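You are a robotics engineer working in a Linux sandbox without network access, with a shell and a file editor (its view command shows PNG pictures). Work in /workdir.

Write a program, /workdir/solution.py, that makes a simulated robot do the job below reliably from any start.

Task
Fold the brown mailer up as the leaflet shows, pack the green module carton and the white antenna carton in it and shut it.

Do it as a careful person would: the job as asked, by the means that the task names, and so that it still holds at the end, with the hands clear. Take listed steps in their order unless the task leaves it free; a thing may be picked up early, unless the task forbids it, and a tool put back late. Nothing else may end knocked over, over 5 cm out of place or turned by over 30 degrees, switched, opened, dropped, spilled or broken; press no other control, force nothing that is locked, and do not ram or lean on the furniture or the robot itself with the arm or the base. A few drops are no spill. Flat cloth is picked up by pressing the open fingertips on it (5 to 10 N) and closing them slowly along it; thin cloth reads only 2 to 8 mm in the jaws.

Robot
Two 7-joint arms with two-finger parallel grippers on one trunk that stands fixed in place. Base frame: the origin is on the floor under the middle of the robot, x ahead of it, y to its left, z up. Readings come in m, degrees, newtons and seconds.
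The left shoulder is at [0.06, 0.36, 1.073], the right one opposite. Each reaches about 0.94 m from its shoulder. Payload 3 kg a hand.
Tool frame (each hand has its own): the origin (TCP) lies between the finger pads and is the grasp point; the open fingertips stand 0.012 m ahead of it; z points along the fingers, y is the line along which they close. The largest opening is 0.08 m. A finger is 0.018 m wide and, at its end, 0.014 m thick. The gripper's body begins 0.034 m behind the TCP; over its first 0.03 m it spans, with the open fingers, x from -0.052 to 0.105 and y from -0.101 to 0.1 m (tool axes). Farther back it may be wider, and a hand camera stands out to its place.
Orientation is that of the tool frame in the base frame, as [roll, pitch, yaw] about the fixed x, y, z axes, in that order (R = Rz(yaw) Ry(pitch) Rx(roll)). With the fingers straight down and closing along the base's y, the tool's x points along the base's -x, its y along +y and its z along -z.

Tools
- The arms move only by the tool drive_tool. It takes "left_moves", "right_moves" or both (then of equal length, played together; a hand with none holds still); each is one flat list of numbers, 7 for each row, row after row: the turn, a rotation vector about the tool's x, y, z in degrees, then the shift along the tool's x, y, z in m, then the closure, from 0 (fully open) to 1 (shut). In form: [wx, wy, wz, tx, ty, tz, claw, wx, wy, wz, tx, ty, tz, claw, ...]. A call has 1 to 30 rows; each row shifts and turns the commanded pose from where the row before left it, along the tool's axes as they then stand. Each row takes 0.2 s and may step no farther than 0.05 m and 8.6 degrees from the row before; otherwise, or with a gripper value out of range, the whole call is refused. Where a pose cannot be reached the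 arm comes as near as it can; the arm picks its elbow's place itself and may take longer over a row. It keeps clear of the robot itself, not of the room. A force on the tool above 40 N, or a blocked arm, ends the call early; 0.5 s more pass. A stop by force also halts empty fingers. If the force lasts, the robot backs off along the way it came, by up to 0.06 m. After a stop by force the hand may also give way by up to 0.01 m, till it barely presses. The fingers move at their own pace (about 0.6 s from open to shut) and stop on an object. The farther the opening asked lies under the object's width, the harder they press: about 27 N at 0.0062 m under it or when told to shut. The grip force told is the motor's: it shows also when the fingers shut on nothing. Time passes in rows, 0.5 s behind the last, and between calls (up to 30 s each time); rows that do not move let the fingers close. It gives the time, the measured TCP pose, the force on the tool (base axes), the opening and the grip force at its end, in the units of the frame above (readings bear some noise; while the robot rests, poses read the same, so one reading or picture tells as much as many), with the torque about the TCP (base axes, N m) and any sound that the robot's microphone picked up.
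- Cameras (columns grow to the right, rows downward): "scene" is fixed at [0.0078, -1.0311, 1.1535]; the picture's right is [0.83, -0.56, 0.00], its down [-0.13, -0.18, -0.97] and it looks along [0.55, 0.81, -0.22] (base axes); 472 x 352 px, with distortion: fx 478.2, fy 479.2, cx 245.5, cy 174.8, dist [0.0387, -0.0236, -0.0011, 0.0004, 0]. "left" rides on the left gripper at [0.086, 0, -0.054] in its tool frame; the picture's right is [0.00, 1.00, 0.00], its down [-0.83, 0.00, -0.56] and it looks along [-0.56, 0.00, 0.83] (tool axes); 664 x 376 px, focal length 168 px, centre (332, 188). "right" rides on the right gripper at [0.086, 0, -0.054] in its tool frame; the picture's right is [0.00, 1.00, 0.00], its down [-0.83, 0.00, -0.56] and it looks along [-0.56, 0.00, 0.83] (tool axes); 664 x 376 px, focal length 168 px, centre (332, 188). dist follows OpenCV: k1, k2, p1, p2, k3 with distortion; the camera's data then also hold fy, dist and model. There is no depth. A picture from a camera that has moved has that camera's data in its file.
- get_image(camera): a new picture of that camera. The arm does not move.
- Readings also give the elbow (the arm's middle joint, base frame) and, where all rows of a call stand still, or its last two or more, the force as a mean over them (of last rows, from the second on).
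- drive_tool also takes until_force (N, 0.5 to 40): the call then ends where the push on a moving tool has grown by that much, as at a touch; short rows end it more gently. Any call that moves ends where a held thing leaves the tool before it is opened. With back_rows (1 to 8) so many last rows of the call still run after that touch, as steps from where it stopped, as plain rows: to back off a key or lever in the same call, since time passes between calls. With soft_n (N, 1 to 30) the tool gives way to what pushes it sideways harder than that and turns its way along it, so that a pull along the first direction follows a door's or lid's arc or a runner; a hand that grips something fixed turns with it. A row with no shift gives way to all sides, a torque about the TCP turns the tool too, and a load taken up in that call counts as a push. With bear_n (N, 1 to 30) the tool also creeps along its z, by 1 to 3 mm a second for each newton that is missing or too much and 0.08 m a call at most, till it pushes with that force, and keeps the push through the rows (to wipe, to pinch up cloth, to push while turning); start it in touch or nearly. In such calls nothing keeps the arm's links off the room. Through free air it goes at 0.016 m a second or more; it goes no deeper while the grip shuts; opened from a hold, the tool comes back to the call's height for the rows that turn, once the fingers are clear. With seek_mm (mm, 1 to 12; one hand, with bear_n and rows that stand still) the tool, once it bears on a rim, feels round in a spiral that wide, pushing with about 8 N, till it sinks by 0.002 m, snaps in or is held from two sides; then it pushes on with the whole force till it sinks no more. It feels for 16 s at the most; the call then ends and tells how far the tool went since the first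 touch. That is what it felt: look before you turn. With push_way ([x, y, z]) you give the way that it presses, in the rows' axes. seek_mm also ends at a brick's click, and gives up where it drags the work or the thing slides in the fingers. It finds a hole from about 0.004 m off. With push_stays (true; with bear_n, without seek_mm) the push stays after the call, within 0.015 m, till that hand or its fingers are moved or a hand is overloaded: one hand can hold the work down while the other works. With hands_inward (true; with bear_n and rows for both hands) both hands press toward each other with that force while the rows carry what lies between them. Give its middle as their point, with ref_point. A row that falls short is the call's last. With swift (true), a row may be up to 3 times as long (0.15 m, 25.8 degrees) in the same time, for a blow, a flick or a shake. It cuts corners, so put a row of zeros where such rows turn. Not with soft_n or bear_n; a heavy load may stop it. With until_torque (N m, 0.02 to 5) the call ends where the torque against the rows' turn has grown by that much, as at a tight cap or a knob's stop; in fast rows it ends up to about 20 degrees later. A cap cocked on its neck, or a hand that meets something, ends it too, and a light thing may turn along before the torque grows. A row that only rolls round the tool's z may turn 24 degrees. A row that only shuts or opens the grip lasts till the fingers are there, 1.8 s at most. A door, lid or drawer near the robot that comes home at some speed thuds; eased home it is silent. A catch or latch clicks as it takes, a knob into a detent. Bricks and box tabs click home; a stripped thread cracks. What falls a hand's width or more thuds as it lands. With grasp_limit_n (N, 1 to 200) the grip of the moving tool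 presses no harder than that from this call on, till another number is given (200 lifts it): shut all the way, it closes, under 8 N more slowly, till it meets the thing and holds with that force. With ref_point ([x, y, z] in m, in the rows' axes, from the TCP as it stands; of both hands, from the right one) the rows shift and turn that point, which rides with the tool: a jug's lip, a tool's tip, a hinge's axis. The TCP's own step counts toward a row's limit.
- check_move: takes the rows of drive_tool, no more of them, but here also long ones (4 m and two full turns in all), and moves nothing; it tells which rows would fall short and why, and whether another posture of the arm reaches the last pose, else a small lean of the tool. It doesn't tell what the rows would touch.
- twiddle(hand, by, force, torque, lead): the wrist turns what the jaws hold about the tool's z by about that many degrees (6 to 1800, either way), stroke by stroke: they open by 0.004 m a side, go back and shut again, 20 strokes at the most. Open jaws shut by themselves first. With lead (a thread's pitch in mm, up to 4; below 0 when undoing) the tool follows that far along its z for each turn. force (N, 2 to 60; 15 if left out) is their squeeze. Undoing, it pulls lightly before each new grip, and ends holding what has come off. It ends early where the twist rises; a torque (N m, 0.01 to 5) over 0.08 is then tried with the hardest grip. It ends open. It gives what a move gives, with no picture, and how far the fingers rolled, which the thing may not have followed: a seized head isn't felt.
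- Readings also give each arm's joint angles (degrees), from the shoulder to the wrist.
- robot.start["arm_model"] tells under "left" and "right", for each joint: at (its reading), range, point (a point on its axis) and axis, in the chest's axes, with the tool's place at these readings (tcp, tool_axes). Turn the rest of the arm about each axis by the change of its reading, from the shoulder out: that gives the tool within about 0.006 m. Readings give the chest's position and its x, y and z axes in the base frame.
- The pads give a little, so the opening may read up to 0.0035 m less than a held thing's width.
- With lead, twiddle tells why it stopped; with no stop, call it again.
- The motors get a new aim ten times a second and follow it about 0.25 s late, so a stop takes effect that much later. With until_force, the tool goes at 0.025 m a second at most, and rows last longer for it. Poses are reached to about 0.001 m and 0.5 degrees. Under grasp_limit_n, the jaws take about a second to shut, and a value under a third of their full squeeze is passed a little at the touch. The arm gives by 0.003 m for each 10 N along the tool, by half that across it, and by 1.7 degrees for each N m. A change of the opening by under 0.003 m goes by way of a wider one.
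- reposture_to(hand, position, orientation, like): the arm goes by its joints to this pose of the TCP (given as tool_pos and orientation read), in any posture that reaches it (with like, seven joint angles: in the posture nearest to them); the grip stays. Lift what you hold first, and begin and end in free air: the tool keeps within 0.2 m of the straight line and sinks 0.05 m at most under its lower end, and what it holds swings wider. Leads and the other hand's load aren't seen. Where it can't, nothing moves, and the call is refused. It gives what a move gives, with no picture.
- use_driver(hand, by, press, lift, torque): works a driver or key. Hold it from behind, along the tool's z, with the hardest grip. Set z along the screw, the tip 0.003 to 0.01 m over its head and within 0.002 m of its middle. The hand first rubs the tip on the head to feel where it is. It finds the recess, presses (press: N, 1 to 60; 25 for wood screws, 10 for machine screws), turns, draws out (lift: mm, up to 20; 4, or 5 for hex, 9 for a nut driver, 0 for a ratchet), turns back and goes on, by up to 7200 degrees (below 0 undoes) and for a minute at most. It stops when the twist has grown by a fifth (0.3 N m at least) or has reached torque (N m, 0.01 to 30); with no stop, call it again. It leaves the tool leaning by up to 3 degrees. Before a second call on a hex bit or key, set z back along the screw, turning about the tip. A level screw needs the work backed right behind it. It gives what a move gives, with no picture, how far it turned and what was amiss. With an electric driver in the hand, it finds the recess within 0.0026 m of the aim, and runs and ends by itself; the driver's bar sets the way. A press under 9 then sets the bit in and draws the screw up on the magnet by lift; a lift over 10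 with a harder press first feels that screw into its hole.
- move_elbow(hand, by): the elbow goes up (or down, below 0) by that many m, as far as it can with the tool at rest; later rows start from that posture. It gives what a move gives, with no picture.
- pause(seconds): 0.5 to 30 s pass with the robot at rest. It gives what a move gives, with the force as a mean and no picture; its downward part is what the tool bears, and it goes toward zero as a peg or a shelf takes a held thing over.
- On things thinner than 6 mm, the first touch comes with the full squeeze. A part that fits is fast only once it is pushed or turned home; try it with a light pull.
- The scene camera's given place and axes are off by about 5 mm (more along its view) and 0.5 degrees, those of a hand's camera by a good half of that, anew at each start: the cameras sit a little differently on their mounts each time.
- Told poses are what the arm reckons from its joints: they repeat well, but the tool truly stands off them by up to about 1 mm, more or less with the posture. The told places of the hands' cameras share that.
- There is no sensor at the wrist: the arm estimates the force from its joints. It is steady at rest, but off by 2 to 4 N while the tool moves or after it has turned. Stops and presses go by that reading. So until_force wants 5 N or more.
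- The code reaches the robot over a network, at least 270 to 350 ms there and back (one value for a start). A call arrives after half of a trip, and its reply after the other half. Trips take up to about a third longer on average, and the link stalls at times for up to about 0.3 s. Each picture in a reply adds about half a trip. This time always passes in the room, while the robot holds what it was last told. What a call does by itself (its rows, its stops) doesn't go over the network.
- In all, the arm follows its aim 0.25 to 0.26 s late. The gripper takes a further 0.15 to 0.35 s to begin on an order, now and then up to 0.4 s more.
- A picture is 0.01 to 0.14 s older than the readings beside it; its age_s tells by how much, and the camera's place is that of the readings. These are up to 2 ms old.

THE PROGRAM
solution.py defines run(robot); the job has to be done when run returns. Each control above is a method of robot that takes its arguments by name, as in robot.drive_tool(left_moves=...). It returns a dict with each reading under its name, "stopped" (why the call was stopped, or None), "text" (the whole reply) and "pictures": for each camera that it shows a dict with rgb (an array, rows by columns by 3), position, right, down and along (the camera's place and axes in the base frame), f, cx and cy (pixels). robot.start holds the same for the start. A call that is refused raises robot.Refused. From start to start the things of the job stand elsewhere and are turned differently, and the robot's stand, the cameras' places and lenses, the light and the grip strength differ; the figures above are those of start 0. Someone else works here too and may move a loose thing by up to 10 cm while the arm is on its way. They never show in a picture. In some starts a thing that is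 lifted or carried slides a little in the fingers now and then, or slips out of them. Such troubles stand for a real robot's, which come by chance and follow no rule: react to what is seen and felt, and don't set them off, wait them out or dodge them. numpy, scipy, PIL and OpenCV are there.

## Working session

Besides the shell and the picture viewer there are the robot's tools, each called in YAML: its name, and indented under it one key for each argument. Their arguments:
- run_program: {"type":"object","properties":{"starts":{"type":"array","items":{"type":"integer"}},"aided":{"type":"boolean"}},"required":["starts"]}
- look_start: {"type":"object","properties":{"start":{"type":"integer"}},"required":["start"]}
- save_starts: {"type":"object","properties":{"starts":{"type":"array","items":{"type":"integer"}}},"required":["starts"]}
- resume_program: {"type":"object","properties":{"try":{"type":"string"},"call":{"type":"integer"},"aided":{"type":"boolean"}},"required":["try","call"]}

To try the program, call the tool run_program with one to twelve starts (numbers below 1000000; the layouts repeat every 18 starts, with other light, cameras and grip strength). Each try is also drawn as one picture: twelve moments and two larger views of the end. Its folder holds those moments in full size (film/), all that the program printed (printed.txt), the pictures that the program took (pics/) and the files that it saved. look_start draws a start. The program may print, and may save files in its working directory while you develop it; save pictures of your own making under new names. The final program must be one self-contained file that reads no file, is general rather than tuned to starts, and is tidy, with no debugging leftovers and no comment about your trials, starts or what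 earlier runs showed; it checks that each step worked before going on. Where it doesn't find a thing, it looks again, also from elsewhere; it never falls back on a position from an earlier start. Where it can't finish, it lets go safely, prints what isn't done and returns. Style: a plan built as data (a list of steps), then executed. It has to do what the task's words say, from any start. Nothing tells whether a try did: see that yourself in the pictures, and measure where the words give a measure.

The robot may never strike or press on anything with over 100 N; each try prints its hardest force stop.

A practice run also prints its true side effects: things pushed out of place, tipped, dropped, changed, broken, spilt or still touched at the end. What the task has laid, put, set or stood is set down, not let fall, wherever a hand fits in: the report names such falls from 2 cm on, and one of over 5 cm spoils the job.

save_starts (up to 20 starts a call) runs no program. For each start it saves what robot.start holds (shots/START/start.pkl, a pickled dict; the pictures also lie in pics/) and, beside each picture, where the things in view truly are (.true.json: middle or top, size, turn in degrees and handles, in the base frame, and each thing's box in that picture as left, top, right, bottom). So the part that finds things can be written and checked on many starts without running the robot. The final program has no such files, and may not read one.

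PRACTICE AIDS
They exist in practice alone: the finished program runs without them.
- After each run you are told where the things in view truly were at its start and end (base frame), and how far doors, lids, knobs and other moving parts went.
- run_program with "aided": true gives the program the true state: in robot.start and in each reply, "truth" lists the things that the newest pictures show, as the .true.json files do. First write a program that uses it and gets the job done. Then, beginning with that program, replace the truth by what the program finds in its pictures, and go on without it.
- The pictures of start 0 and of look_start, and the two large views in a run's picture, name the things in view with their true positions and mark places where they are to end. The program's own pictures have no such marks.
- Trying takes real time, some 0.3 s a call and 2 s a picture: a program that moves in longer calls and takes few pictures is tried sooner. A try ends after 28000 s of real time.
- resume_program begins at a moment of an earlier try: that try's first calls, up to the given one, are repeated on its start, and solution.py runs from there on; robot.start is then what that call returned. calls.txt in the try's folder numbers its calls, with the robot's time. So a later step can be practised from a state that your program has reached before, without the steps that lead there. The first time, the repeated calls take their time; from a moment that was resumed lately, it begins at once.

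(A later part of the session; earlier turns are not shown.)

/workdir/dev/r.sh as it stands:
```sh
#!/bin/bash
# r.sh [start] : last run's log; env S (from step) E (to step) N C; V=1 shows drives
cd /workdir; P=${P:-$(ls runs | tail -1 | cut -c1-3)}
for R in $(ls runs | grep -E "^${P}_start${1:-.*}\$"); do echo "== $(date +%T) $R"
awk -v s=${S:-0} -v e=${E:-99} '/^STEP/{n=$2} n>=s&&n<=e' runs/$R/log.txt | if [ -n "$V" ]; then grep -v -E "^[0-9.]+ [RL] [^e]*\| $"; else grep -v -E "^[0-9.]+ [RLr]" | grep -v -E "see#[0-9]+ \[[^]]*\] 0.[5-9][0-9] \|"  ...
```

```bash
cd /workdir; dev/r.sh
```

```text
== 05:15:00 061_start1
 ;S0@2 ;S1@28 carton#3 green [541.8 239.8 70.8] 0.86 [ 0.8 1.8 -0.2] ;S2@62
FAIL Trouble('stopped in row 13 (right hand): the force on the tool passed its limit at 40 N (the readings are from after the stop); the commanded pose is now the measured one [[28, 47, 3, 99, -3, 35, -96], [34, 25, -7, 146, 19, 10, -44]] snap 17  ;S1@96 ;S2@99
FAIL Trouble('stopped in row 11 (right hand): the force on the tool passed its limit at 40 N (the readings are from after the stop); the commanded pose is now the measured one [[26, 41, 0, 110, 0, 29, -88], [25, 29, 0, 136, 0, 15, -42]] snap 29  ;S1@129 ;S2@132
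FAIL Trouble('stopped in row 10 (right hand): the force on the tool passed its limit at 40 N (the readings are from after the stop); the commanded pose is now the measured one [[28, 39, -3, 114, 4, 27, -85], [24, 30, 0, 133, -1, 17, -48]] snap 41  see#14 [423.5 28.3 -16.5] 0.74 ERR [-0.5 3.1 -0.6]  ;S1@162 ;S2@165
FAIL Trouble('the blank does not follow the fingers') [[4, 6, -2, 135, 31, 42, -112], [3, 6, 0, 136, 31, 42, -112]] snap 74  ;S1@239 ;S2@242 ;S3@244 ;S4@247
FAIL Trouble('stopped in row 5 (left hand): the force on the tool passed its limit at 40 N (the readings are from after the stop); the commanded pose is now the measured one') [[26, 43, 16, 106, 6, 54, -147], [46, 21, 6, 153, -2, 8, 57]] snap 89 
== 05:15:00 061_start11
 ;S0@2 ;S1@30 carton#3 green [462.2 331.9 137.3] 0.98 [ 0.2 0.9 -0.7] carton#5 white [ 419.9 -148.2 7.9] 0.99 [ 0.9 -0.2 -0.1] ;S2@93
FAIL Trouble('stopped in row 17 (right hand): the force on the tool passed its limit at 40 N (the readings are from after the stop); the commanded pose is now the measured one [[28, 60, -6, 72, 7, 48, -132], [39, 33, -4, 128, 6, 20, 2]] snap 18  ;S1@125 ;S2@128
FAIL Trouble('stopped in row 15 (right hand): the force on the tool passed its limit at 40 N (the readings are from after the stop); the commanded pose is now the measured one [[28, 60, -7, 74, 8, 47, -131], [42, 32, -7, 130, 11, 18, -4]] snap 30  ;S1@156 ;S2@159
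FAIL Trouble('stopped in row 20 (right hand): the force on the tool passed its limit at 40 N (the readings are from after the stop); the commanded pose is now the measured one [[36, 49, -12, 96, 14, 37, -105], [29, 30, -5, 133, 9, 17, -42]] snap 42  ;S1@190 ;S2@193
FAIL Trouble('stopped in row 5 (right hand): the force on the tool passed its limit at 40 N (the readings are from after the stop); the commanded pose is now the measured one' [[24, 49, 3, 94, -3, 37, -111], [37, 27, -5, 140, 10, 13, -17]] snap 54  ;S1@226 ;S2@229
FAIL Trouble('stopped in row 5 (right hand): the force on the tool passed its limit at 40 N (the readings are from after the stop); the commanded pose is now the measured one' [[24, 50, 3, 93, -4, 37, -117], [44, 26, -7, 142, 15, 12, -10]] snap 66 
== 05:15:00 061_start14
 ;S0@2 ;S1@29 carton#2 green [505.6 415.4 -18.2] 0.58 [ -3.4 -11.6 -70.2] carton#4 white [ 393.3 -137.4 83.2] 0.99 [-0.7 -0.4 0.2] ;S2@61
FAIL Trouble('stopped in row 26 (right hand): the force on the tool passed its limit at 40 N (the readings are from after the stop); the commanded pose is now the measured one [[29, 32, -4, 129, 7, 19, -124], [58, 24, -4, 147, 10, 10, 6]] snap 17  ;S1@94 carton#7 green [509.7 410. -31.7] 0.57 [ 0.7 -17. -83.7] ;S2@97
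FAIL Trouble('stopped in row 15 (right hand): the force on the tool passed its limit at 40 N (the readings are from after the stop); the commanded pose is now the measured one [[25, 38, 0, 116, -1, 26, -141], [60, 29, -3, 137, 5, 15, 38]] snap 29  ;S1@132 carton#11 green [505.2 415.2 -18.8] 0.62 [ -3.8 -11.8 -70.8] ;S2@135
FAIL Trouble('stopped in row 27 (left hand): the force on the tool passed its limit at 40 N (the readings are from after the stop); the commanded pose is now the measured one' [[6, 33, 14, 130, -24, 20, -36], [40, 40, -15, 116, 21, 27, -92]] snap 47 
== 05:15:00 061_start7
 ;S0@2 carton#0 green [731.3 291.4 126. ] 0.71 [ 2.3 0.4 -0. ] ;S1@33 carton#2 green [731.2 291.6 125.8] 0.70 [ 2.2 0.6 -0.2] ;S2@36
FAIL Trouble('stopped in row 14 (left hand): the force on the tool passed its limit at 40 N (the readings are from after the stop); the commanded pose is now the measured one' [[29, 33, -6, 127, 9, 20, -116], [56, 26, -7, 144, 18, 11, -16]] snap 16  ;S1@67 carton#6 green [731.2 291.5 125.9] 0.70 [ 2.2 0.5 -0.1] ;S2@70
FAIL Trouble('stopped in row 17 (left hand): the force on the tool passed its limit at 40 N (the readings are from after the stop); the commanded pose is now the measured one' [[27, 35, -4, 123, 5, 22, -120], [52, 26, -4, 143, 8, 11, 0]] snap 28  ;S1@101 carton#10 green [731.2 291.2 125.7] 0.68 [ 2.2 0.2 -0.3] ;S2@104
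FAIL Trouble('stopped in row 10 (left hand): the force on the tool passed its limit at 40 N (the readings are from after the stop); the commanded pose is now the measured one' [[31, 30, -6, 133, 10, 17, -106], [42, 24, 0, 147, 0, 9, -16]] snap 40 box=(575,-27,742,149,0) see#13 [578.3 -44.3 149. ] 0.59 ERR [ 2.5 -0.3 0.1]  ;S1@138 ;S2@141
FAIL Trouble('stopped in row 11 (left hand): the force on the tool passed its limit at 40 N (the readings are from after the stop); the commanded pose is now the measured one' [[27, 36, -4, 122, 6, 23, -125], [60, 27, -8, 142, 18, 12, -3]] snap 52  ;S1@175 carton#18 green [731. 291.3 125.8] 0.67 [ 2. 0.3 -0.2] ;S2@178
FAIL Trouble('stopped in row 13 (left hand): the force on the tool passed its limit at 40 N (the readings are from after the stop); the commanded pose is now the measured one' [[30, 31, -5, 132, 8, 18, -106], [44, 24, -1, 147, 3, 9, -16]] snap 64 
```

```bash
cd /workdir; for s in 1 7 14; do grep -E "^[0-9.]+ [RL]" runs/061_start$s/log.txt | grep -B2 -A2 -m1 "stopped" | cut -c1-250; echo; done; V=1 S=2 E=2 N=14 C=200 dev/r.sh 1;  V=1 S=4 N=12 C=200 dev/r.sh 1
```

```text
68.7 R 150 141 7 90 0 0 0 L -150 141 7 -90 0 0 0 | 
73.2 R 136 137 1 90 0 0 0 L -136 137 1 -90 0 0 0 | 
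76.5 R -51 149 1 128 0 0 0 err [109.8 -51.4  -0.4 -37.8   0.   -0. ] L -266 -19 1 -52 0 0 0 err [ 48.8 115.9  -0.4 -37.9  -0.2   0.1] | box=(419,-9,742,-34,0) stops so far: 1, the hardest at 40 N stopped in row 13 (right hand): the force on the tool 
79.9 R 58 97 0 90 0 0 24 err [0.1 2.  3.2] w7.6 | box=(416,0,742,-37,0) stops so far: 2, the hardest at 40 N stopped in row 1 (right hand): the force on the tool passed its limit at 40 N (the readings are from
81.3 R 58 99 3 90 0 0 24 |  stops so far: 2, the hardest at 40 N

42.1 R -150 141 7 -90 0 0 0 L 150 141 7 -270 0 0 0 | 
46.6 R -136 137 1 -90 0 0 0 err [1.2 0.5 0.5] L 136 137 1 -270 0 0 0 | 
50.2 R -38 265 1 -151 0 0 0 err [-121.6  -50.     0.6   49.8    0.     0. ] L 92 27 1 -331 0 0 0 err [ 12.5 133.7   0.5  49.6  -0.1  -0.1] | box=(578,-29,742,141,0) stops so far: 1, the hardest at 40 N stopped in row 14 (left hand): the force on the 
55.2 R -285 -77 170 -59 -17 -10 80 err [-1.8 -1.9 -0.3] |  stops so far: 1, the hardest at 40 N
59.7 L 105 160 1 -282 0 0 24 | box=(632,-28,742,156,0) stops so far: 1, the hardest at 40 N

67.1 R -150 141 7 -90 0 0 0 L 150 141 7 -270 0 0 0 | 
71.6 R -136 137 1 -90 0 0 0 L 136 137 1 -270 0 0 0 | 
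77.6 R -207 149 1 -128 0 0 0 err [-47.  -27.2   0.1  19.    0.5  -0.2] L 7 -20 1 -308 0 0 0 err [-2.5 52.  -0.2 18.8  0.1 -0.3] | box=(537,-38,742,132,0) stops so far: 1, the hardest at 40 N stopped in row 26 (right hand): the force on the tool passe
82.7 R -362 -226 170 -57 -17 -11 80 err [-1.4 -0.1 -1.1] |  stops so far: 1, the hardest at 40 N
86.7 L 4 32 0 -289 0 0 24 err [-0.1  0.3  2.7] | box=(551,-38,742,138,0) stops so far: 1, the hardest at 40 N

== 05:15:13 061_start1
217.0 reposture -1 [ 0.2 -0.2 -0.3  0.1  0.2  0.1] [3, 6, -1, 135, 31, 42, -112]
   see#22 [426.7  12.7  -3.1] 0.94 | 
220.3 R 150 141 61 90 0 0 0 L -150 141 61 -90 0 0 0 |  stops so far: 6, the hardest at 40 N
   see#23 [426.8  12.5  -3.1] 0.80 | 
223.3 R 150 141 7 90 0 0 0 L -150 141 7 -90 0 0 0 |  stops so far: 6, the hardest at 40 N
227.5 R 136 137 1 90 0 0 0 L -136 137 1 -90 0 0 0 |  stops so far: 6, the hardest at 40 N
229.1 R 141 148 1 93 0 0 0 L -131 133 1 -87 0 0 0 | box=(428,10,742,-3,0) stops so far: 6, the hardest at 40 N
231.2 R 150 141 41 90 0 0 0 L -150 141 41 -90 0 0 0 |  stops so far: 6, the hardest at 40 N
233.6 L -300 130 170 -90 -20 0 80 R 300 130 170 90 20 0 80 |  stops so far: 6, the hardest at 40 N
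   see#24 [427.4  11.3  -2.8] 0.94 | 
FAIL Trouble('the blank does not follow the fingers') [[4, 6, -2, 135, 31, 42, -112], [3, 6, 0, 136, 31, 42, -112]]
   snap 74 
   see#25 [427.4  11.4  -2.8] 0.94 | 
STEP 2 lay the blank square 242.6
== 05:15:13 061_start1
266.7 R 58 -140 3 0 0 2 0 |  stops so far: 6, the hardest at 40 N
268.2 R 58 -140 2 0 0 2 0 |  stops so far: 6, the hardest at 40 N
269.4 R 58 -138 2 0 0 2 0 |  stops so far: 6, the hardest at 40 N
270.4 R 58 -137 2 0 0 2 0 |  stops so far: 6, the hardest at 40 N
271.4 R 58 -136 2 0 0 2 0 |  stops so far: 6, the hardest at 40 N
272.5 R 58 -134 2 0 0 2 0 |  stops so far: 6, the hardest at 40 N
273.5 R 58 -133 1 0 0 2 0 |  stops so far: 6, the hardest at 40 N
274.5 R 58 -132 2 0 0 2 0 |  stops so far: 6, the hardest at 40 N
275.6 R 58 -131 2 0 0 2 0 err [ 0.3 -1.5 -0.9] |  stops so far: 6, the hardest at 40 N
277.3 R 58 -106 47 0 0 2 0 err [  1.4 -24.  -41.7] L 48 16 -1 -180 0 27 0 err [0.6 5.6 8.8] w10.1 | box=(430,10,741,-2,0) stops so far: 7, the hardest at 40 N stopped in row 5 (left hand): the force o
FAIL Trouble('stopped in row 5 (left hand): the force on the tool passed its limit at 40 N (the readings are from after the stop); the commanded pose is now the measured one') [[26, 43, 16, 106, 6, 54
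   snap 89 
```

```bash
cd /workdir && ls && wc -l src/*.py dev/*.py
```

```text
bak
dev
pics
runs
shots
solution.py
src
start0
summ.py
  176 src/10_arms.py
   85 src/20_shape.py
  216 src/30_eyes.py
   48 src/40_card.py
  606 src/50_job.py
   55 src/90_run.py
   15 dev/build.py
  137 dev/core.py
  118 dev/debug.py
   26 dev/dry.py
   10 dev/exp.py
   76 dev/kin.py
   30 dev/lay.py
   40 dev/lib0.py
   21 dev/mont.py
   12 dev/rect.py
 1671 total
```

```bash
cd /workdir && cat src/10_arms.py src/20_shape.py
```

```text
"""Fold the brown mailer, pack the two cartons and shut it.

Lengths are in mm and angles in degrees. The box frame has its origin on the table under
the middle of the mailer's floor, u to the right, v toward the lid and z up. A hand is +1
(right) or -1 (left). A way point is [x, y, z, yaw, lean x, lean y, opening]: the middle
between the fingertips, the turn about the fingers (at 0 the hand's camera is on the side of
the robot or of the box's front), the lean of the hand from upright, and the jaws' opening.
"""
import re
from collections import namedtuple

import cv2
import numpy as np
from scipy import ndimage, optimize, spatial
from scipy.spatial.transform import Rotation

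HANDS = {1: "right", -1: "left"}
RIGHT, LEFT = 1, -1
TABLE = 740.0
TIP = 12.0
DOWN = np.diag([-1.0, 1.0, -1.0])


class Trouble(Exception):
    """A step did not work."""


def cos(angle):
    return np.cos(np.radians(angle))


def sin(angle):
    return np.sin(np.radians(angle))


def vec(*values):
    return np.array(values, float)


def wrap(angle, about=0.0, period=360.0):
    return (angle - about + period / 2) % period - period / 2 + about


def turn(*rotation_vector):
    return cv2.Rodrigues(np.radians(vec(*rotation_vector)))[0]


def span(first, last, step=5.0):
    """Values from first to last, both included, at most a step apart."""
    return np.linspace(first, last, int(np.ceil(abs(last - first) / step)) + 1)


def tool_axes(way):
    return turn(-way[5], way[4], 0) @ turn(0, 0, way[3]) @ DOWN


def angles_of(axes):
    slant = np.hypot(*axes[:2, 2])
    lean = -axes[:2, 2] / max(slant, 1e-9) * np.degrees(np.arctan2(slant, -axes[2, 2]))
    upright = turn(-lean[1], lean[0], 0).T @ axes @ DOWN
    return np.r_[np.degrees(np.arctan2(upright[1, 0], upright[0, 0])), lean]


def mirrored(side, way):
    return vec(*way) * [side, 1, 1, side, side, 1, 1]


def mirrored_base(hand, way):
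    return vec(*way) * [1, hand, 1, hand, 1, hand, 1]


def raised(way, by):
    return vec(*way) + [0, 0, by, 0, 0, 0, 0]


class Frame:
    """A frame on the table; its heading is the direction of its v axis."""

    def __init__(self, x, y, heading):
        self.origin = vec(x, y, TABLE)
        self.heading = heading
        self.pose = vec(x, y, heading)
        self.axes = turn(0, 0, heading - 90)

    def point(self, points):
        return self.origin + np.asarray(points, float) @ self.axes.T

    def to_base(self, way):
        lean = self.axes[:2, :2] @ way[4:6]
        return np.r_[self.point(way[:3]), way[3] + self.heading, lean, way[6]]

    def to_local(self, way):
        lean = way[4:6] @ self.axes[:2, :2]
        return np.r_[(way[:3] - self.origin) @ self.axes, way[3] - self.heading, lean, way[6]]


class Arms:
    """Drives the hands through way points of the base frame."""

    def __init__(self, robot):
        self.robot = robot
        self.clicks = 0
        self.reading = robot.pause(seconds=0.5)
        self.aim = {hand: self.felt(hand) for hand in HANDS}

    def felt(self, hand):
        """The way point at which the hand really is."""
        name = HANDS[hand]
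        axes = Rotation.from_euler("xyz", self.reading[name + "_orientation"], degrees=True).as_matrix()
        yaw, *lean = angles_of(axes)
        tip = 1000 * vec(*self.reading[name + "_tool_pos"]) + TIP * axes[:, 2]
        return np.r_[tip, wrap(yaw, 80 * hand), lean, 1000 * self.reading[name + "_grip_width"]]

    @staticmethod
    def row(first, second):
        a, b = tool_axes(first), tool_axes(second)
        shift = second[:3] - TIP * b[:, 2] - first[:3] + TIP * a[:, 2]
        rotation = Rotation.from_matrix(a.T @ b).as_rotvec(degrees=True)
        return [*rotation, *(a.T @ shift / 1000), np.clip(1 - second[6] / 80, 0, 1)]

    def move(self, paths, step=40.0):
        """Play equally long lists of way points, one for each hand that moves."""
        dense = {hand: [self.aim[hand]] for hand in paths}
        for ways in zip(*paths.values()):
            legs = {}
            for hand, way in zip(paths, ways):
                legs[hand] = np.r_[way[:3], wrap(way[3], 80 * hand), way[4:]] - dense[hand][-1]
            count = int(np.ceil(max(
                max(np.linalg.norm(leg[:3]) / step, (abs(leg[3]) + np.hypot(*leg[4:6])) / 8, 0.5)
                for leg in legs.values())))
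            for hand, leg in legs.items():
                dense[hand] += list(dense[hand][-1] + np.outer(np.arange(1, count + 1) / count, leg))
        total = len(next(iter(dense.values()))) - 1
        for first in range(0, total, 30):
            self.drive({hand: ways[first:first + 31] for hand, ways in dense.items()})

    def drive(self, paths, patience=2):
        moves = {HANDS[hand] + "_moves": [float(x) for a, b in zip(ways, ways[1:]) for x in self.row(a, b)]
                 for hand, ways in paths.items()}
        self.reading = self.robot.drive_tool(**moves)
        self.clicks += self.reading["text"].count("click")
        for hand, ways in paths.items():
            self.aim[hand] = ways[-1]
        reasons = [line for line in self.reading["text"].split("\n") if "out of reach" in line]
        if self.reading["stopped"]:
            reasons.append(self.reading["stopped"])
        if any(np.linalg.norm((self.felt(hand) - self.aim[hand])[:6]) > 14 for hand in paths):
            reasons.append("a hand was held back")
        if not reasons:
            return
        wanted, self.aim = self.aim, {hand: np.r_[self.felt(hand)[:6], self.aim[hand][6]] for hand in HANDS}
        # Card that merely shifts between the jaws is reported as lost, too.
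        shifted = re.search(r"row (\d+) \((\w+) hand\): the held thing left", reasons[0])
        if not (shifted and patience and self.reading[shifted[2] + "_grip_width"] > 0.001):
            raise Trouble(reasons[0])
        rows = range(int(shifted[1]), len(next(iter(paths.values()))))
        self.drive({hand: [self.aim[hand]] + [paths[hand][row] if hand in paths else wanted[hand] for row in rows]
                    for hand in HANDS}, patience - 1)

    def settle(self, hand):
        """Take up the drift between the aim and a hand that is in free air."""
        self.aim[hand] = np.r_[self.felt(hand)[:3], self.aim[hand][3:]]

    def reposture(self, hand, way, like):
        """Go by the joints to a way point in free air, unless the arm already stands much like that."""
        name = HANDS[hand]
        there = np.linalg.norm(self.aim[hand][:3] - way[:3]) < 1
        if there and np.abs(vec(*self.reading[name + "_joint angles"]) - like).max() < 15:
            return
        axes = tool_axes(way)
        self.reading = self.robot.reposture_to(
            hand=name, position=((way[:3] - TIP * axes[:, 2]) / 1000).tolist(), like=list(like),
            orientation=Rotation.from_matrix(axes).as_euler("xyz", degrees=True).tolist())
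        self.aim[hand] = np.r_[way[:6], self.aim[hand][6]]


# The mailer's creases and edges when it lies flat.
CARD = 3.0
FLOOR_U, FLOOR_V = 98.3, 61.5
WALL, LID, TUCK = 62.5, 119.5, 57.8
EAR_U, WING_U = 94.5, 87.0
OUTER, RIDGE, INNER = 63.1, 6.8, 59.3
SIDE = OUTER + RIDGE + INNER
BLANK_MIDDLE, BLANK_RADIUS = 55.0, 257.0
RIM = CARD + OUTER
CARTONS = {"green": (72.0, 46.0, 18.0), "white": (96.0, 30.0, 18.0)}


def whole(*half):
    return [*half, *[(-u, v) for u, v in reversed(half)]]


def list_panels():
    """Each panel's parent, a point of its crease, the way out from there, and its outline."""
    lid_v, tuck_v, ridge_u = FLOOR_V + WALL, FLOOR_V + WALL + LID, FLOOR_U + OUTER
    inner_u = ridge_u + RIDGE
    panels = {
        "floor": (None, (0, 0), (0, 1), whole((FLOOR_U, -FLOOR_V), (FLOOR_U, FLOOR_V))),
        "front": ("floor", (0, -FLOOR_V), (0, -1), whole((EAR_U, -lid_v), (EAR_U, -FLOOR_V))),
        "back": ("floor", (0, FLOOR_V), (0, 1), whole((EAR_U, FLOOR_V), (EAR_U, lid_v))),
        "lid": ("back", (0, lid_v), (0, 1), whole((WING_U + 1, lid_v), (WING_U + 1, tuck_v))),
        "tuck": ("lid", (0, tuck_v), (0, 1), whole((83, tuck_v), (83, 282), (77.5, 296), (64, tuck_v + TUCK))),
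    }
    ear = [(EAR_U, 64), (152.5, 64), (152.5, 107), (130, 119.3), (EAR_U, 122)]
    wing = [(WING_U, 126), (102.5, 132), (117, 142.5), (130, 158.5), (141, 177.5), (141.5, 219.5), (WING_U, 238)]
    end = [(228.7, -56), (228.7, -46), (232, -44), (232, -22), (228.7, -20)]
    inner = [(inner_u, -59), *end, *[(u, -v) for u, v in reversed(end)], (inner_u, 59)]
    for side in HANDS:
        for name, parent, crease, outline in (
                ("front ear", "front", EAR_U, [(u, -v) for u, v in reversed(ear)]),
                ("back ear", "back", EAR_U, ear),
                ("wing", "lid", WING_U, wing),
                ("outer", "floor", FLOOR_U, [(FLOOR_U, -62), (ridge_u, -63), (ridge_u, 63), (FLOOR_U, 62)]),
                ("ridge", ("outer", side), ridge_u, [(ridge_u, -59), (inner_u, -59), (inner_u, 59), (ridge_u, 59)]),
                ("inner", ("ridge", side), inner_u, inner)):
            panels[name, side] = (parent, (side * crease, 0), (side, 0), [(side * u, v) for u, v in outline[::side]])
    return panels


class Shape:
    """Hinged slabs of one colour, known by spots along their edges. A pose is (x, y, heading)."""

    def __init__(self, colour, panels, thickness, pitch):
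        self.colour, self.panels, self.thickness = colour, panels, thickness
        self.owners, spots = [], []
        for index, (*_, outline) in enumerate(panels.values()):
            corners = np.array(outline, float)
            for a, b in zip(corners, np.roll(corners, -1, 0)):
                length = np.linalg.norm(b - a)
                along = (b - a) / length
                for distance in span(1, length - 1, pitch):
                    for face in (-1, 1):
                        self.owners.append(index)
                        spots.append([(*(a + distance * along), face * thickness / 2), (along[1], -along[0], 0), (0, 0, face)])
        self.owners, self.flat = np.array(self.owners), np.array(spots)

    def placements(self, pose, bends):
        """For each panel, the turn and shift that take it from the flat drawing to its place."""
        frame = Frame(*pose)
        placed = {None: (frame.axes, frame.point((0, 0, self.thickness / 2)))}
        for name, (parent, crease, outward, _) in self.panels.items():
            axes, origin = placed[parent]
            bend = turn(*bends.get(name, 0) * vec(outward[1], -outward[0], 0))
            crease = vec(*crease, 0)
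            placed[name] = axes @ bend, origin + axes @ (crease - bend @ crease)
        return [placed[name] for name in self.panels]

    def spots(self, pose, bends):
        """The spots in the base frame, and the normals of the rim and the face that meet at each."""
        axes, origins = (np.array(part)[self.owners] for part in zip(*self.placements(pose, bends)))
        points, rims, faces = np.einsum("nij,nkj->kni", axes, self.flat)
        return points + origins, rims, faces


PANELS = list_panels()
MAILER = Shape("brown", PANELS, CARD, 9)
CARTON_SHAPES = {
    colour: Shape(colour, {"body": (None, (0, 0), (0, 1), whole((wide / 2, -long / 2), (wide / 2, long / 2)))}, high, 4)
    for colour, (long, wide, high) in CARTONS.items()}
```

```bash
cd /workdir && cat src/30_eyes.py src/40_card.py
```

```text
CAMERAS = ("left", "right", "scene")
CELL = 4.0
GRID = np.stack(np.meshgrid(np.arange(180, 1000, CELL), np.arange(-680, 680, CELL), [TABLE], indexing="ij"), -1)[:, :, 0]


def sample(image, pixels, outside=np.nan):
    """The image's values at pixels (column, row), of which there is a list or a table."""
    table = np.float32(pixels).reshape(len(pixels), -1, 2)
    return cv2.remap(image, table, None, cv2.INTER_LINEAR, borderValue=outside).reshape(pixels.shape[:-1])


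def ramp(values, low, high):
    return np.float32(np.clip((values - low) / (high - low), 0, 1))


class Camera:
    """What is learnt about a camera: how it sees the table's colour and how it sits on its mount."""

    def __init__(self, play):
        self.play = play * vec(0.3, 0.3, 0.3, 3, 3, 3)
        self.mount = np.zeros(6)
        self.cast = None


class View:
    """A picture, as maps from 0 to 1 of how much each pixel looks like the table or a thing."""

    def __init__(self, picture, camera):
        self.camera = camera
        self.focal, self.centre = vec(picture["f"], picture.get("fy", picture["f"])), vec(picture["cx"], picture["cy"])
        self.told = 1000 * vec(*picture["position"]), np.array([picture[key] for key in ("right", "down", "along")]).T
        rgb = np.float32(picture["rgb"])
        if "dist" in picture:
            lens = np.vstack([np.c_[np.diag(self.focal), self.centre], (0, 0, 1)])
            rgb = cv2.undistort(rgb, lens, vec(*picture["dist"]))
        red, green, blue = np.moveaxis(np.log(cv2.GaussianBlur(rgb, (0, 0), 0.7) + 4), -1, 0)
        warmth, tint = red - blue, green - (red + blue) / 2
        if camera.cast is None:
            bluest = warmth < np.percentile(warmth, 5) + 0.1
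            camera.cast = np.median(warmth[bluest]), np.median(tint[bluest])
        warmth, tint = warmth - camera.cast[0], tint - camera.cast[1]
        self.table = ramp(np.hypot(warmth, 1.5 * tint), 0.2, 0.1)
        self.card = ramp(warmth, 0.5, 0.62)
        self.maps = {"brown": np.float32(np.interp(warmth, [0, 0.8], [0, 1])), "green": ramp(tint, 0, 0.26),
                     "white": ramp(warmth, 0, 0.24) * ramp(warmth, 0.6, 0.48)}
        self.light = green - np.average(green, weights=self.table + 1e-6)

    def stand(self):
        position, axes = self.told
        return position + axes @ self.camera.mount[3:], axes @ turn(*self.camera.mount[:3])

    def project(self, points):
        """The pixels of points and the pixels per mm there; points too near fall far off the picture."""
        position, axes = self.stand()
        local = (points - position) @ axes
        depth = np.maximum(local[..., 2:], 10)
        pixels = np.where(depth > 10, self.centre - 0.5 + self.focal * local[..., :2] / depth, -9999)
        return pixels, self.focal[0] / depth[..., 0]

    def at(self, image, points, outside=0.0):
        return sample(image, self.project(points)[0], outside)

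    def silhouette(self, shape, points):
        pixels = self.project(points)[0]
        mask = np.zeros(self.table.shape, np.uint8)
        for index in range(len(shape.panels)):
            own = pixels[(shape.owners == index) & (pixels[:, 0] > -9999)]
            if len(own) > 2:
                cv2.fillConvexPoly(mask, cv2.convexHull(np.int32(8 * own)), 1, shift=3)
        return mask

    def edges(self, shape, spots, reach):
        """Which spots should be on the silhouette, the way out from them, and how far out it is seen."""
        points, rims, faces = spots
        pixels, scale = self.project(points)
        sight = self.stand()[0] - points
        along = self.project(points + np.cross(faces, rims))[0] - pixels
        normals = along[:, ::-1] * [1, -1] / (np.linalg.norm(along, axis=1, keepdims=True) + 1e-9)
        normals *= np.sign(np.sum(normals * (self.project(points + rims + faces)[0] - pixels), 1, keepdims=True))
        covered = sample(np.float32(self.silhouette(shape, points)), pixels[:, None] + normals[:, None] * [[2.5], [5]], 1)
        chosen = np.flatnonzero((np.sum(sight * rims, 1) * np.sum(sight * faces, 1) < 0) & (covered.max(1) < 0.2))
        if not len(chosen):
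            return chosen, normals[chosen], np.zeros(0)
        offsets = np.outer(np.maximum(scale[chosen], 1), np.arange(-reach - 2, reach + 2.1, 0.5))
        profiles = sample(self.maps[shape.colour], pixels[chosen, None] + offsets[..., None] * normals[chosen, None])
        windows = np.lib.stride_tricks.sliding_window_view(profiles, 9, axis=1)
        inner, outer = windows[..., 0], windows[..., -1]
        steepness = np.where((inner > 0.7) & (outer < np.minimum(inner - 0.25, 0.6)), windows[..., 3] - windows[..., 5], 0)
        rows, best = np.arange(len(chosen)), np.nan_to_num(steepness).argmax(1)
        drops = np.maximum(-np.diff(windows[rows, best]), 1e-6)
        seen = offsets[rows, best] + (offsets[:, 1] - offsets[:, 0]) * (drops @ np.arange(0.5, 8)) / drops.sum(1)
        return chosen, normals[chosen], np.where(steepness[rows, best] > 0.08, seen, np.nan)


def fit(views, shape, pose, bends, loose=(), cameras=()):
    """Fit a pose, the loose bends and the given cameras' mounts to the silhouettes' edges.

    Returns the pose, all bends and the share of the silhouette that is seen where it should be.
    """
    first = np.r_[pose, [bends[name] for name in loose], np.zeros(6 * len(cameras))]
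    play = np.concatenate([[100, 100, 50], np.full(len(loose), 4.0), *[camera.play / 3 for camera in cameras]])

    def unpack(values):
        values = first + values * play
        for camera, mount in zip(cameras, values[3 + len(loose):].reshape(-1, 6)):
            camera.mount = mount
        return values[:3], {**bends, **dict(zip(loose, values[3:]))}

    def misses(values, matches):
        points = shape.spots(*unpack(values))[0]
        return np.concatenate([(np.sum(view.project(points[chosen])[0] * normals, 1) - goals) / noise
                               for view, (chosen, normals, goals, noise) in zip(views, matches)])

    def costs(values, matches, slack):
        miss = np.nan_to_num(misses(values, matches))
        return np.r_[np.sign(miss) * slack * np.sqrt(np.log1p((miss / slack) ** 2)), values]

    values = np.zeros(len(first))
    for reach in (8, 5, 3, 2):
        spots, matches = shape.spots(*unpack(values)), []
        for view in views:
            chosen, normals, seen = view.edges(shape, spots, reach)
            pixels, scale = view.project(spots[0][chosen])
            matches.append((chosen, normals, np.sum(pixels * normals, 1) + seen, np.hypot(0.4, scale)))
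        values = optimize.least_squares(costs, values, args=(matches, reach / 2), method="lm", max_nfev=200).x
    return *unpack(values), np.mean(np.r_[np.abs(misses(values, matches)) < 2, 0])


def search(views, bends, pose, reach, swing):
    """The pose, within reach and swing of the given one, at which the mailer covers the most card."""
    shifts = np.stack(np.meshgrid(span(-reach, reach, 12), span(-reach, reach, 12), [0]), -1).reshape(-1, 1, 3)
    found = []
    for heading in pose[2] + span(-swing, swing, 5):
        points, rims, _ = MAILER.spots((*pose[:2], heading), bends)
        points = (points - 3 * rims)[::12] + shifts
        scores = sum(view.at(view.card - view.table, points).sum(1) for view in views)
        found.append((scores.max(), *(pose[:2] + shifts[scores.argmax(), 0, :2]), wrap(heading)))
    return vec(*max(found)[1:])


def scan(views, pose, bends, name):
    """The bend of one crease that explains the silhouettes best; where they don't tell, the given one."""
    gains = [view.card - view.table - 0.1 for view in views]

    def score(angle):
        points = MAILER.spots(pose, {**bends, name: angle})[0]
        explained = sum(gain[view.silhouette(MAILER, points) > 0].sum() / view.project(points.mean(0))[1] ** 2
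                        for view, gain in zip(views, gains))
        return explained - 2 * abs(angle - bends[name])

    return max(np.r_[bends[name], np.arange(-40, 125, 5)], key=score)


def follow(views, pose, bends, doubtful):
    """The mailer's pose and bends now. Creases that are flat or latched square count as fixed."""
    def settled(start):
        angles = dict(bends)
        for name in doubtful:
            angles[name] = scan(views, start, angles, name)
        return fit(views, MAILER, start, angles, [name for name in angles if name in doubtful or angles[name] not in (0, 90)])

    best = settled(pose)
    if best[2] < 0.5:
        best = max(best, settled(search(views, bends, pose, 132, 45)), key=lambda found: found[2])
    if best[2] < 0.25:
        raise Trouble("the mailer is not seen as it should be")
    return best[:2]


def spot_carton(views, colour):
    """The pose of a carton that lies on the table in these views, or None."""
    length, width, height = CARTONS[colour]
    tops = [view.maps[colour] * (ramp(view.light, 0.05, 0.3) if colour == "white" else 1) for view in views]
    top = sum(view.at(image - view.table - view.card, GRID + [0, 0, height]) for view, image in zip(views, tops))
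    ground = np.max([view.at(view.table + view.card, GRID) for view in views], 0)
    offsets = np.stack(np.mgrid[-18:19, -18:19], -1) * CELL
    headings, scores = np.arange(0, 180, 10), []
    for heading in headings:
        beyond = (np.abs(offsets @ turn(0, 0, heading)[:2, :2]) - [length / 2, width / 2]).max(-1)
        inside, ring = (np.float32(mask / mask.sum()) for mask in (beyond < 0, (beyond > 5) & (beyond < 16)))
        scores.append(cv2.filter2D(top / len(views), -1, inside - ring) + cv2.filter2D(ground, -1, 2 * ring - inside))
    best, turned = np.max(scores, 0), headings[np.argmax(scores, 0)]
    peaks = sorted(zip(*np.nonzero(best == ndimage.maximum_filter(best, 25))), key=lambda cell: -best[cell])
    for cell in peaks[:3]:
        pose, _, share = fit(views, CARTON_SHAPES[colour], vec(*GRID[cell][:2], turned[cell]), {})
        if share > 0.5 and np.linalg.norm(pose[:2] - GRID[cell][:2]) < 15:
            return pose
    return None


def carton_among(view, places, colour):
    """Whether a good part of a carton's top is seen at these cells inside the mailer."""
    green = view.at(view.maps["green"], places)
    light = view.at(view.light, places)
    white = (1 - view.at(view.card, places, 1)) * (light > np.median(light) + 0.2)
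    found = green > 0.6 if colour == "green" else (white > 0.5) & ~ndimage.binary_dilation(green > 0.6, iterations=2)
    return found.sum() * CELL ** 2 > 0.3 * np.prod(CARTONS[colour][:2])


def distances(places, points):
    """How far each place lies from the nearest of the points, seen from above."""
    return spatial.cKDTree(points[:, :2]).query(places[..., :2])[0]


def room_on_table(views, things):
    """For each cell, how far it is to the table's edge or to anything but the given loose things."""
    free = np.uint8(sum(view.at(view.table, GRID) for view in views) > 0.9)
    for shape, pose in things:
        cells = (shape.spots(pose, {})[0] - GRID[0, 0])[:, 1::-1] / CELL
        for index in range(len(shape.panels)):
            outline = cv2.convexHull(np.int32(np.round(cells[shape.owners == index])))
            cv2.fillConvexPoly(free, outline, 1)
            cv2.polylines(free, [outline], True, 1, int(3 + 2 * shape.thickness / CELL))
    return CELL * ndimage.distance_transform_edt(np.pad(cv2.medianBlur(free, 3), 1))[1:-1, 1:-1]


class Flap:
    """A flap's plane of motion: r runs outward from its crease, z up from the table."""

    def __init__(self, crease, outward, length):
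        self.crease, self.outward, self.length = vec(*crease), vec(*outward), length
        self.yaw = np.degrees(np.arctan2(outward[0], -outward[1]))

    def way(self, r, z, lean=0.0, yaw=0.0, gap=0.0):
        return np.r_[self.crease + r * self.outward, z, self.yaw + yaw, lean * self.outward, gap]

    def behind(self, angle, radius, aside=0.0):
        """A point of the flap's outside and the normal there; aside runs along u or v."""
        outward, along = np.r_[self.outward, 0], np.r_[np.abs(self.outward[::-1]), 0]
        return outside(np.r_[self.crease, CARD / 2] + aside * along, outward, vec(0, 0, 1), angle, radius)


def outside(hinge, flat, square, angle, radius):
    """A point and the normal on the outside of a panel that turns from flat toward square."""
    normal = sin(angle) * flat - cos(angle) * square
    return hinge + radius * (cos(angle) * flat + sin(angle) * square) + CARD / 2 * normal, normal


def box_axes(way):
    """The tool's axes at a way point of the box frame."""
    return tool_axes(way + [0, 0, 0, 90, 0, 0, 0])


def stance(axes):
    """The yaw and leans of the box frame's way point that has these axes."""
    return angles_of(axes) - [90, 0, 0]


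def touching(spot, yaw, lean_u, lean_v):
    """The way point at which the shut fingertips touch a panel at a spot (point, normal)."""
    point, normal = spot
    way = vec(*point, yaw, lean_u, lean_v, 0)
    axes = box_axes(way)
    way[:3] += normal * (np.abs(normal @ axes[:, :2]) @ [9, 14])
    return way


def blend(*keys, step=5.0):
    """Rows of numbers that run evenly through the keys, a step apart at most."""
    keys = np.array(keys, float)
    legs = [np.linspace(a, b, int(np.ceil(np.abs(b - a).max() / step)) + 1)[1:] for a, b in zip(keys, keys[1:])]
    return np.vstack([keys[0], *legs])
```

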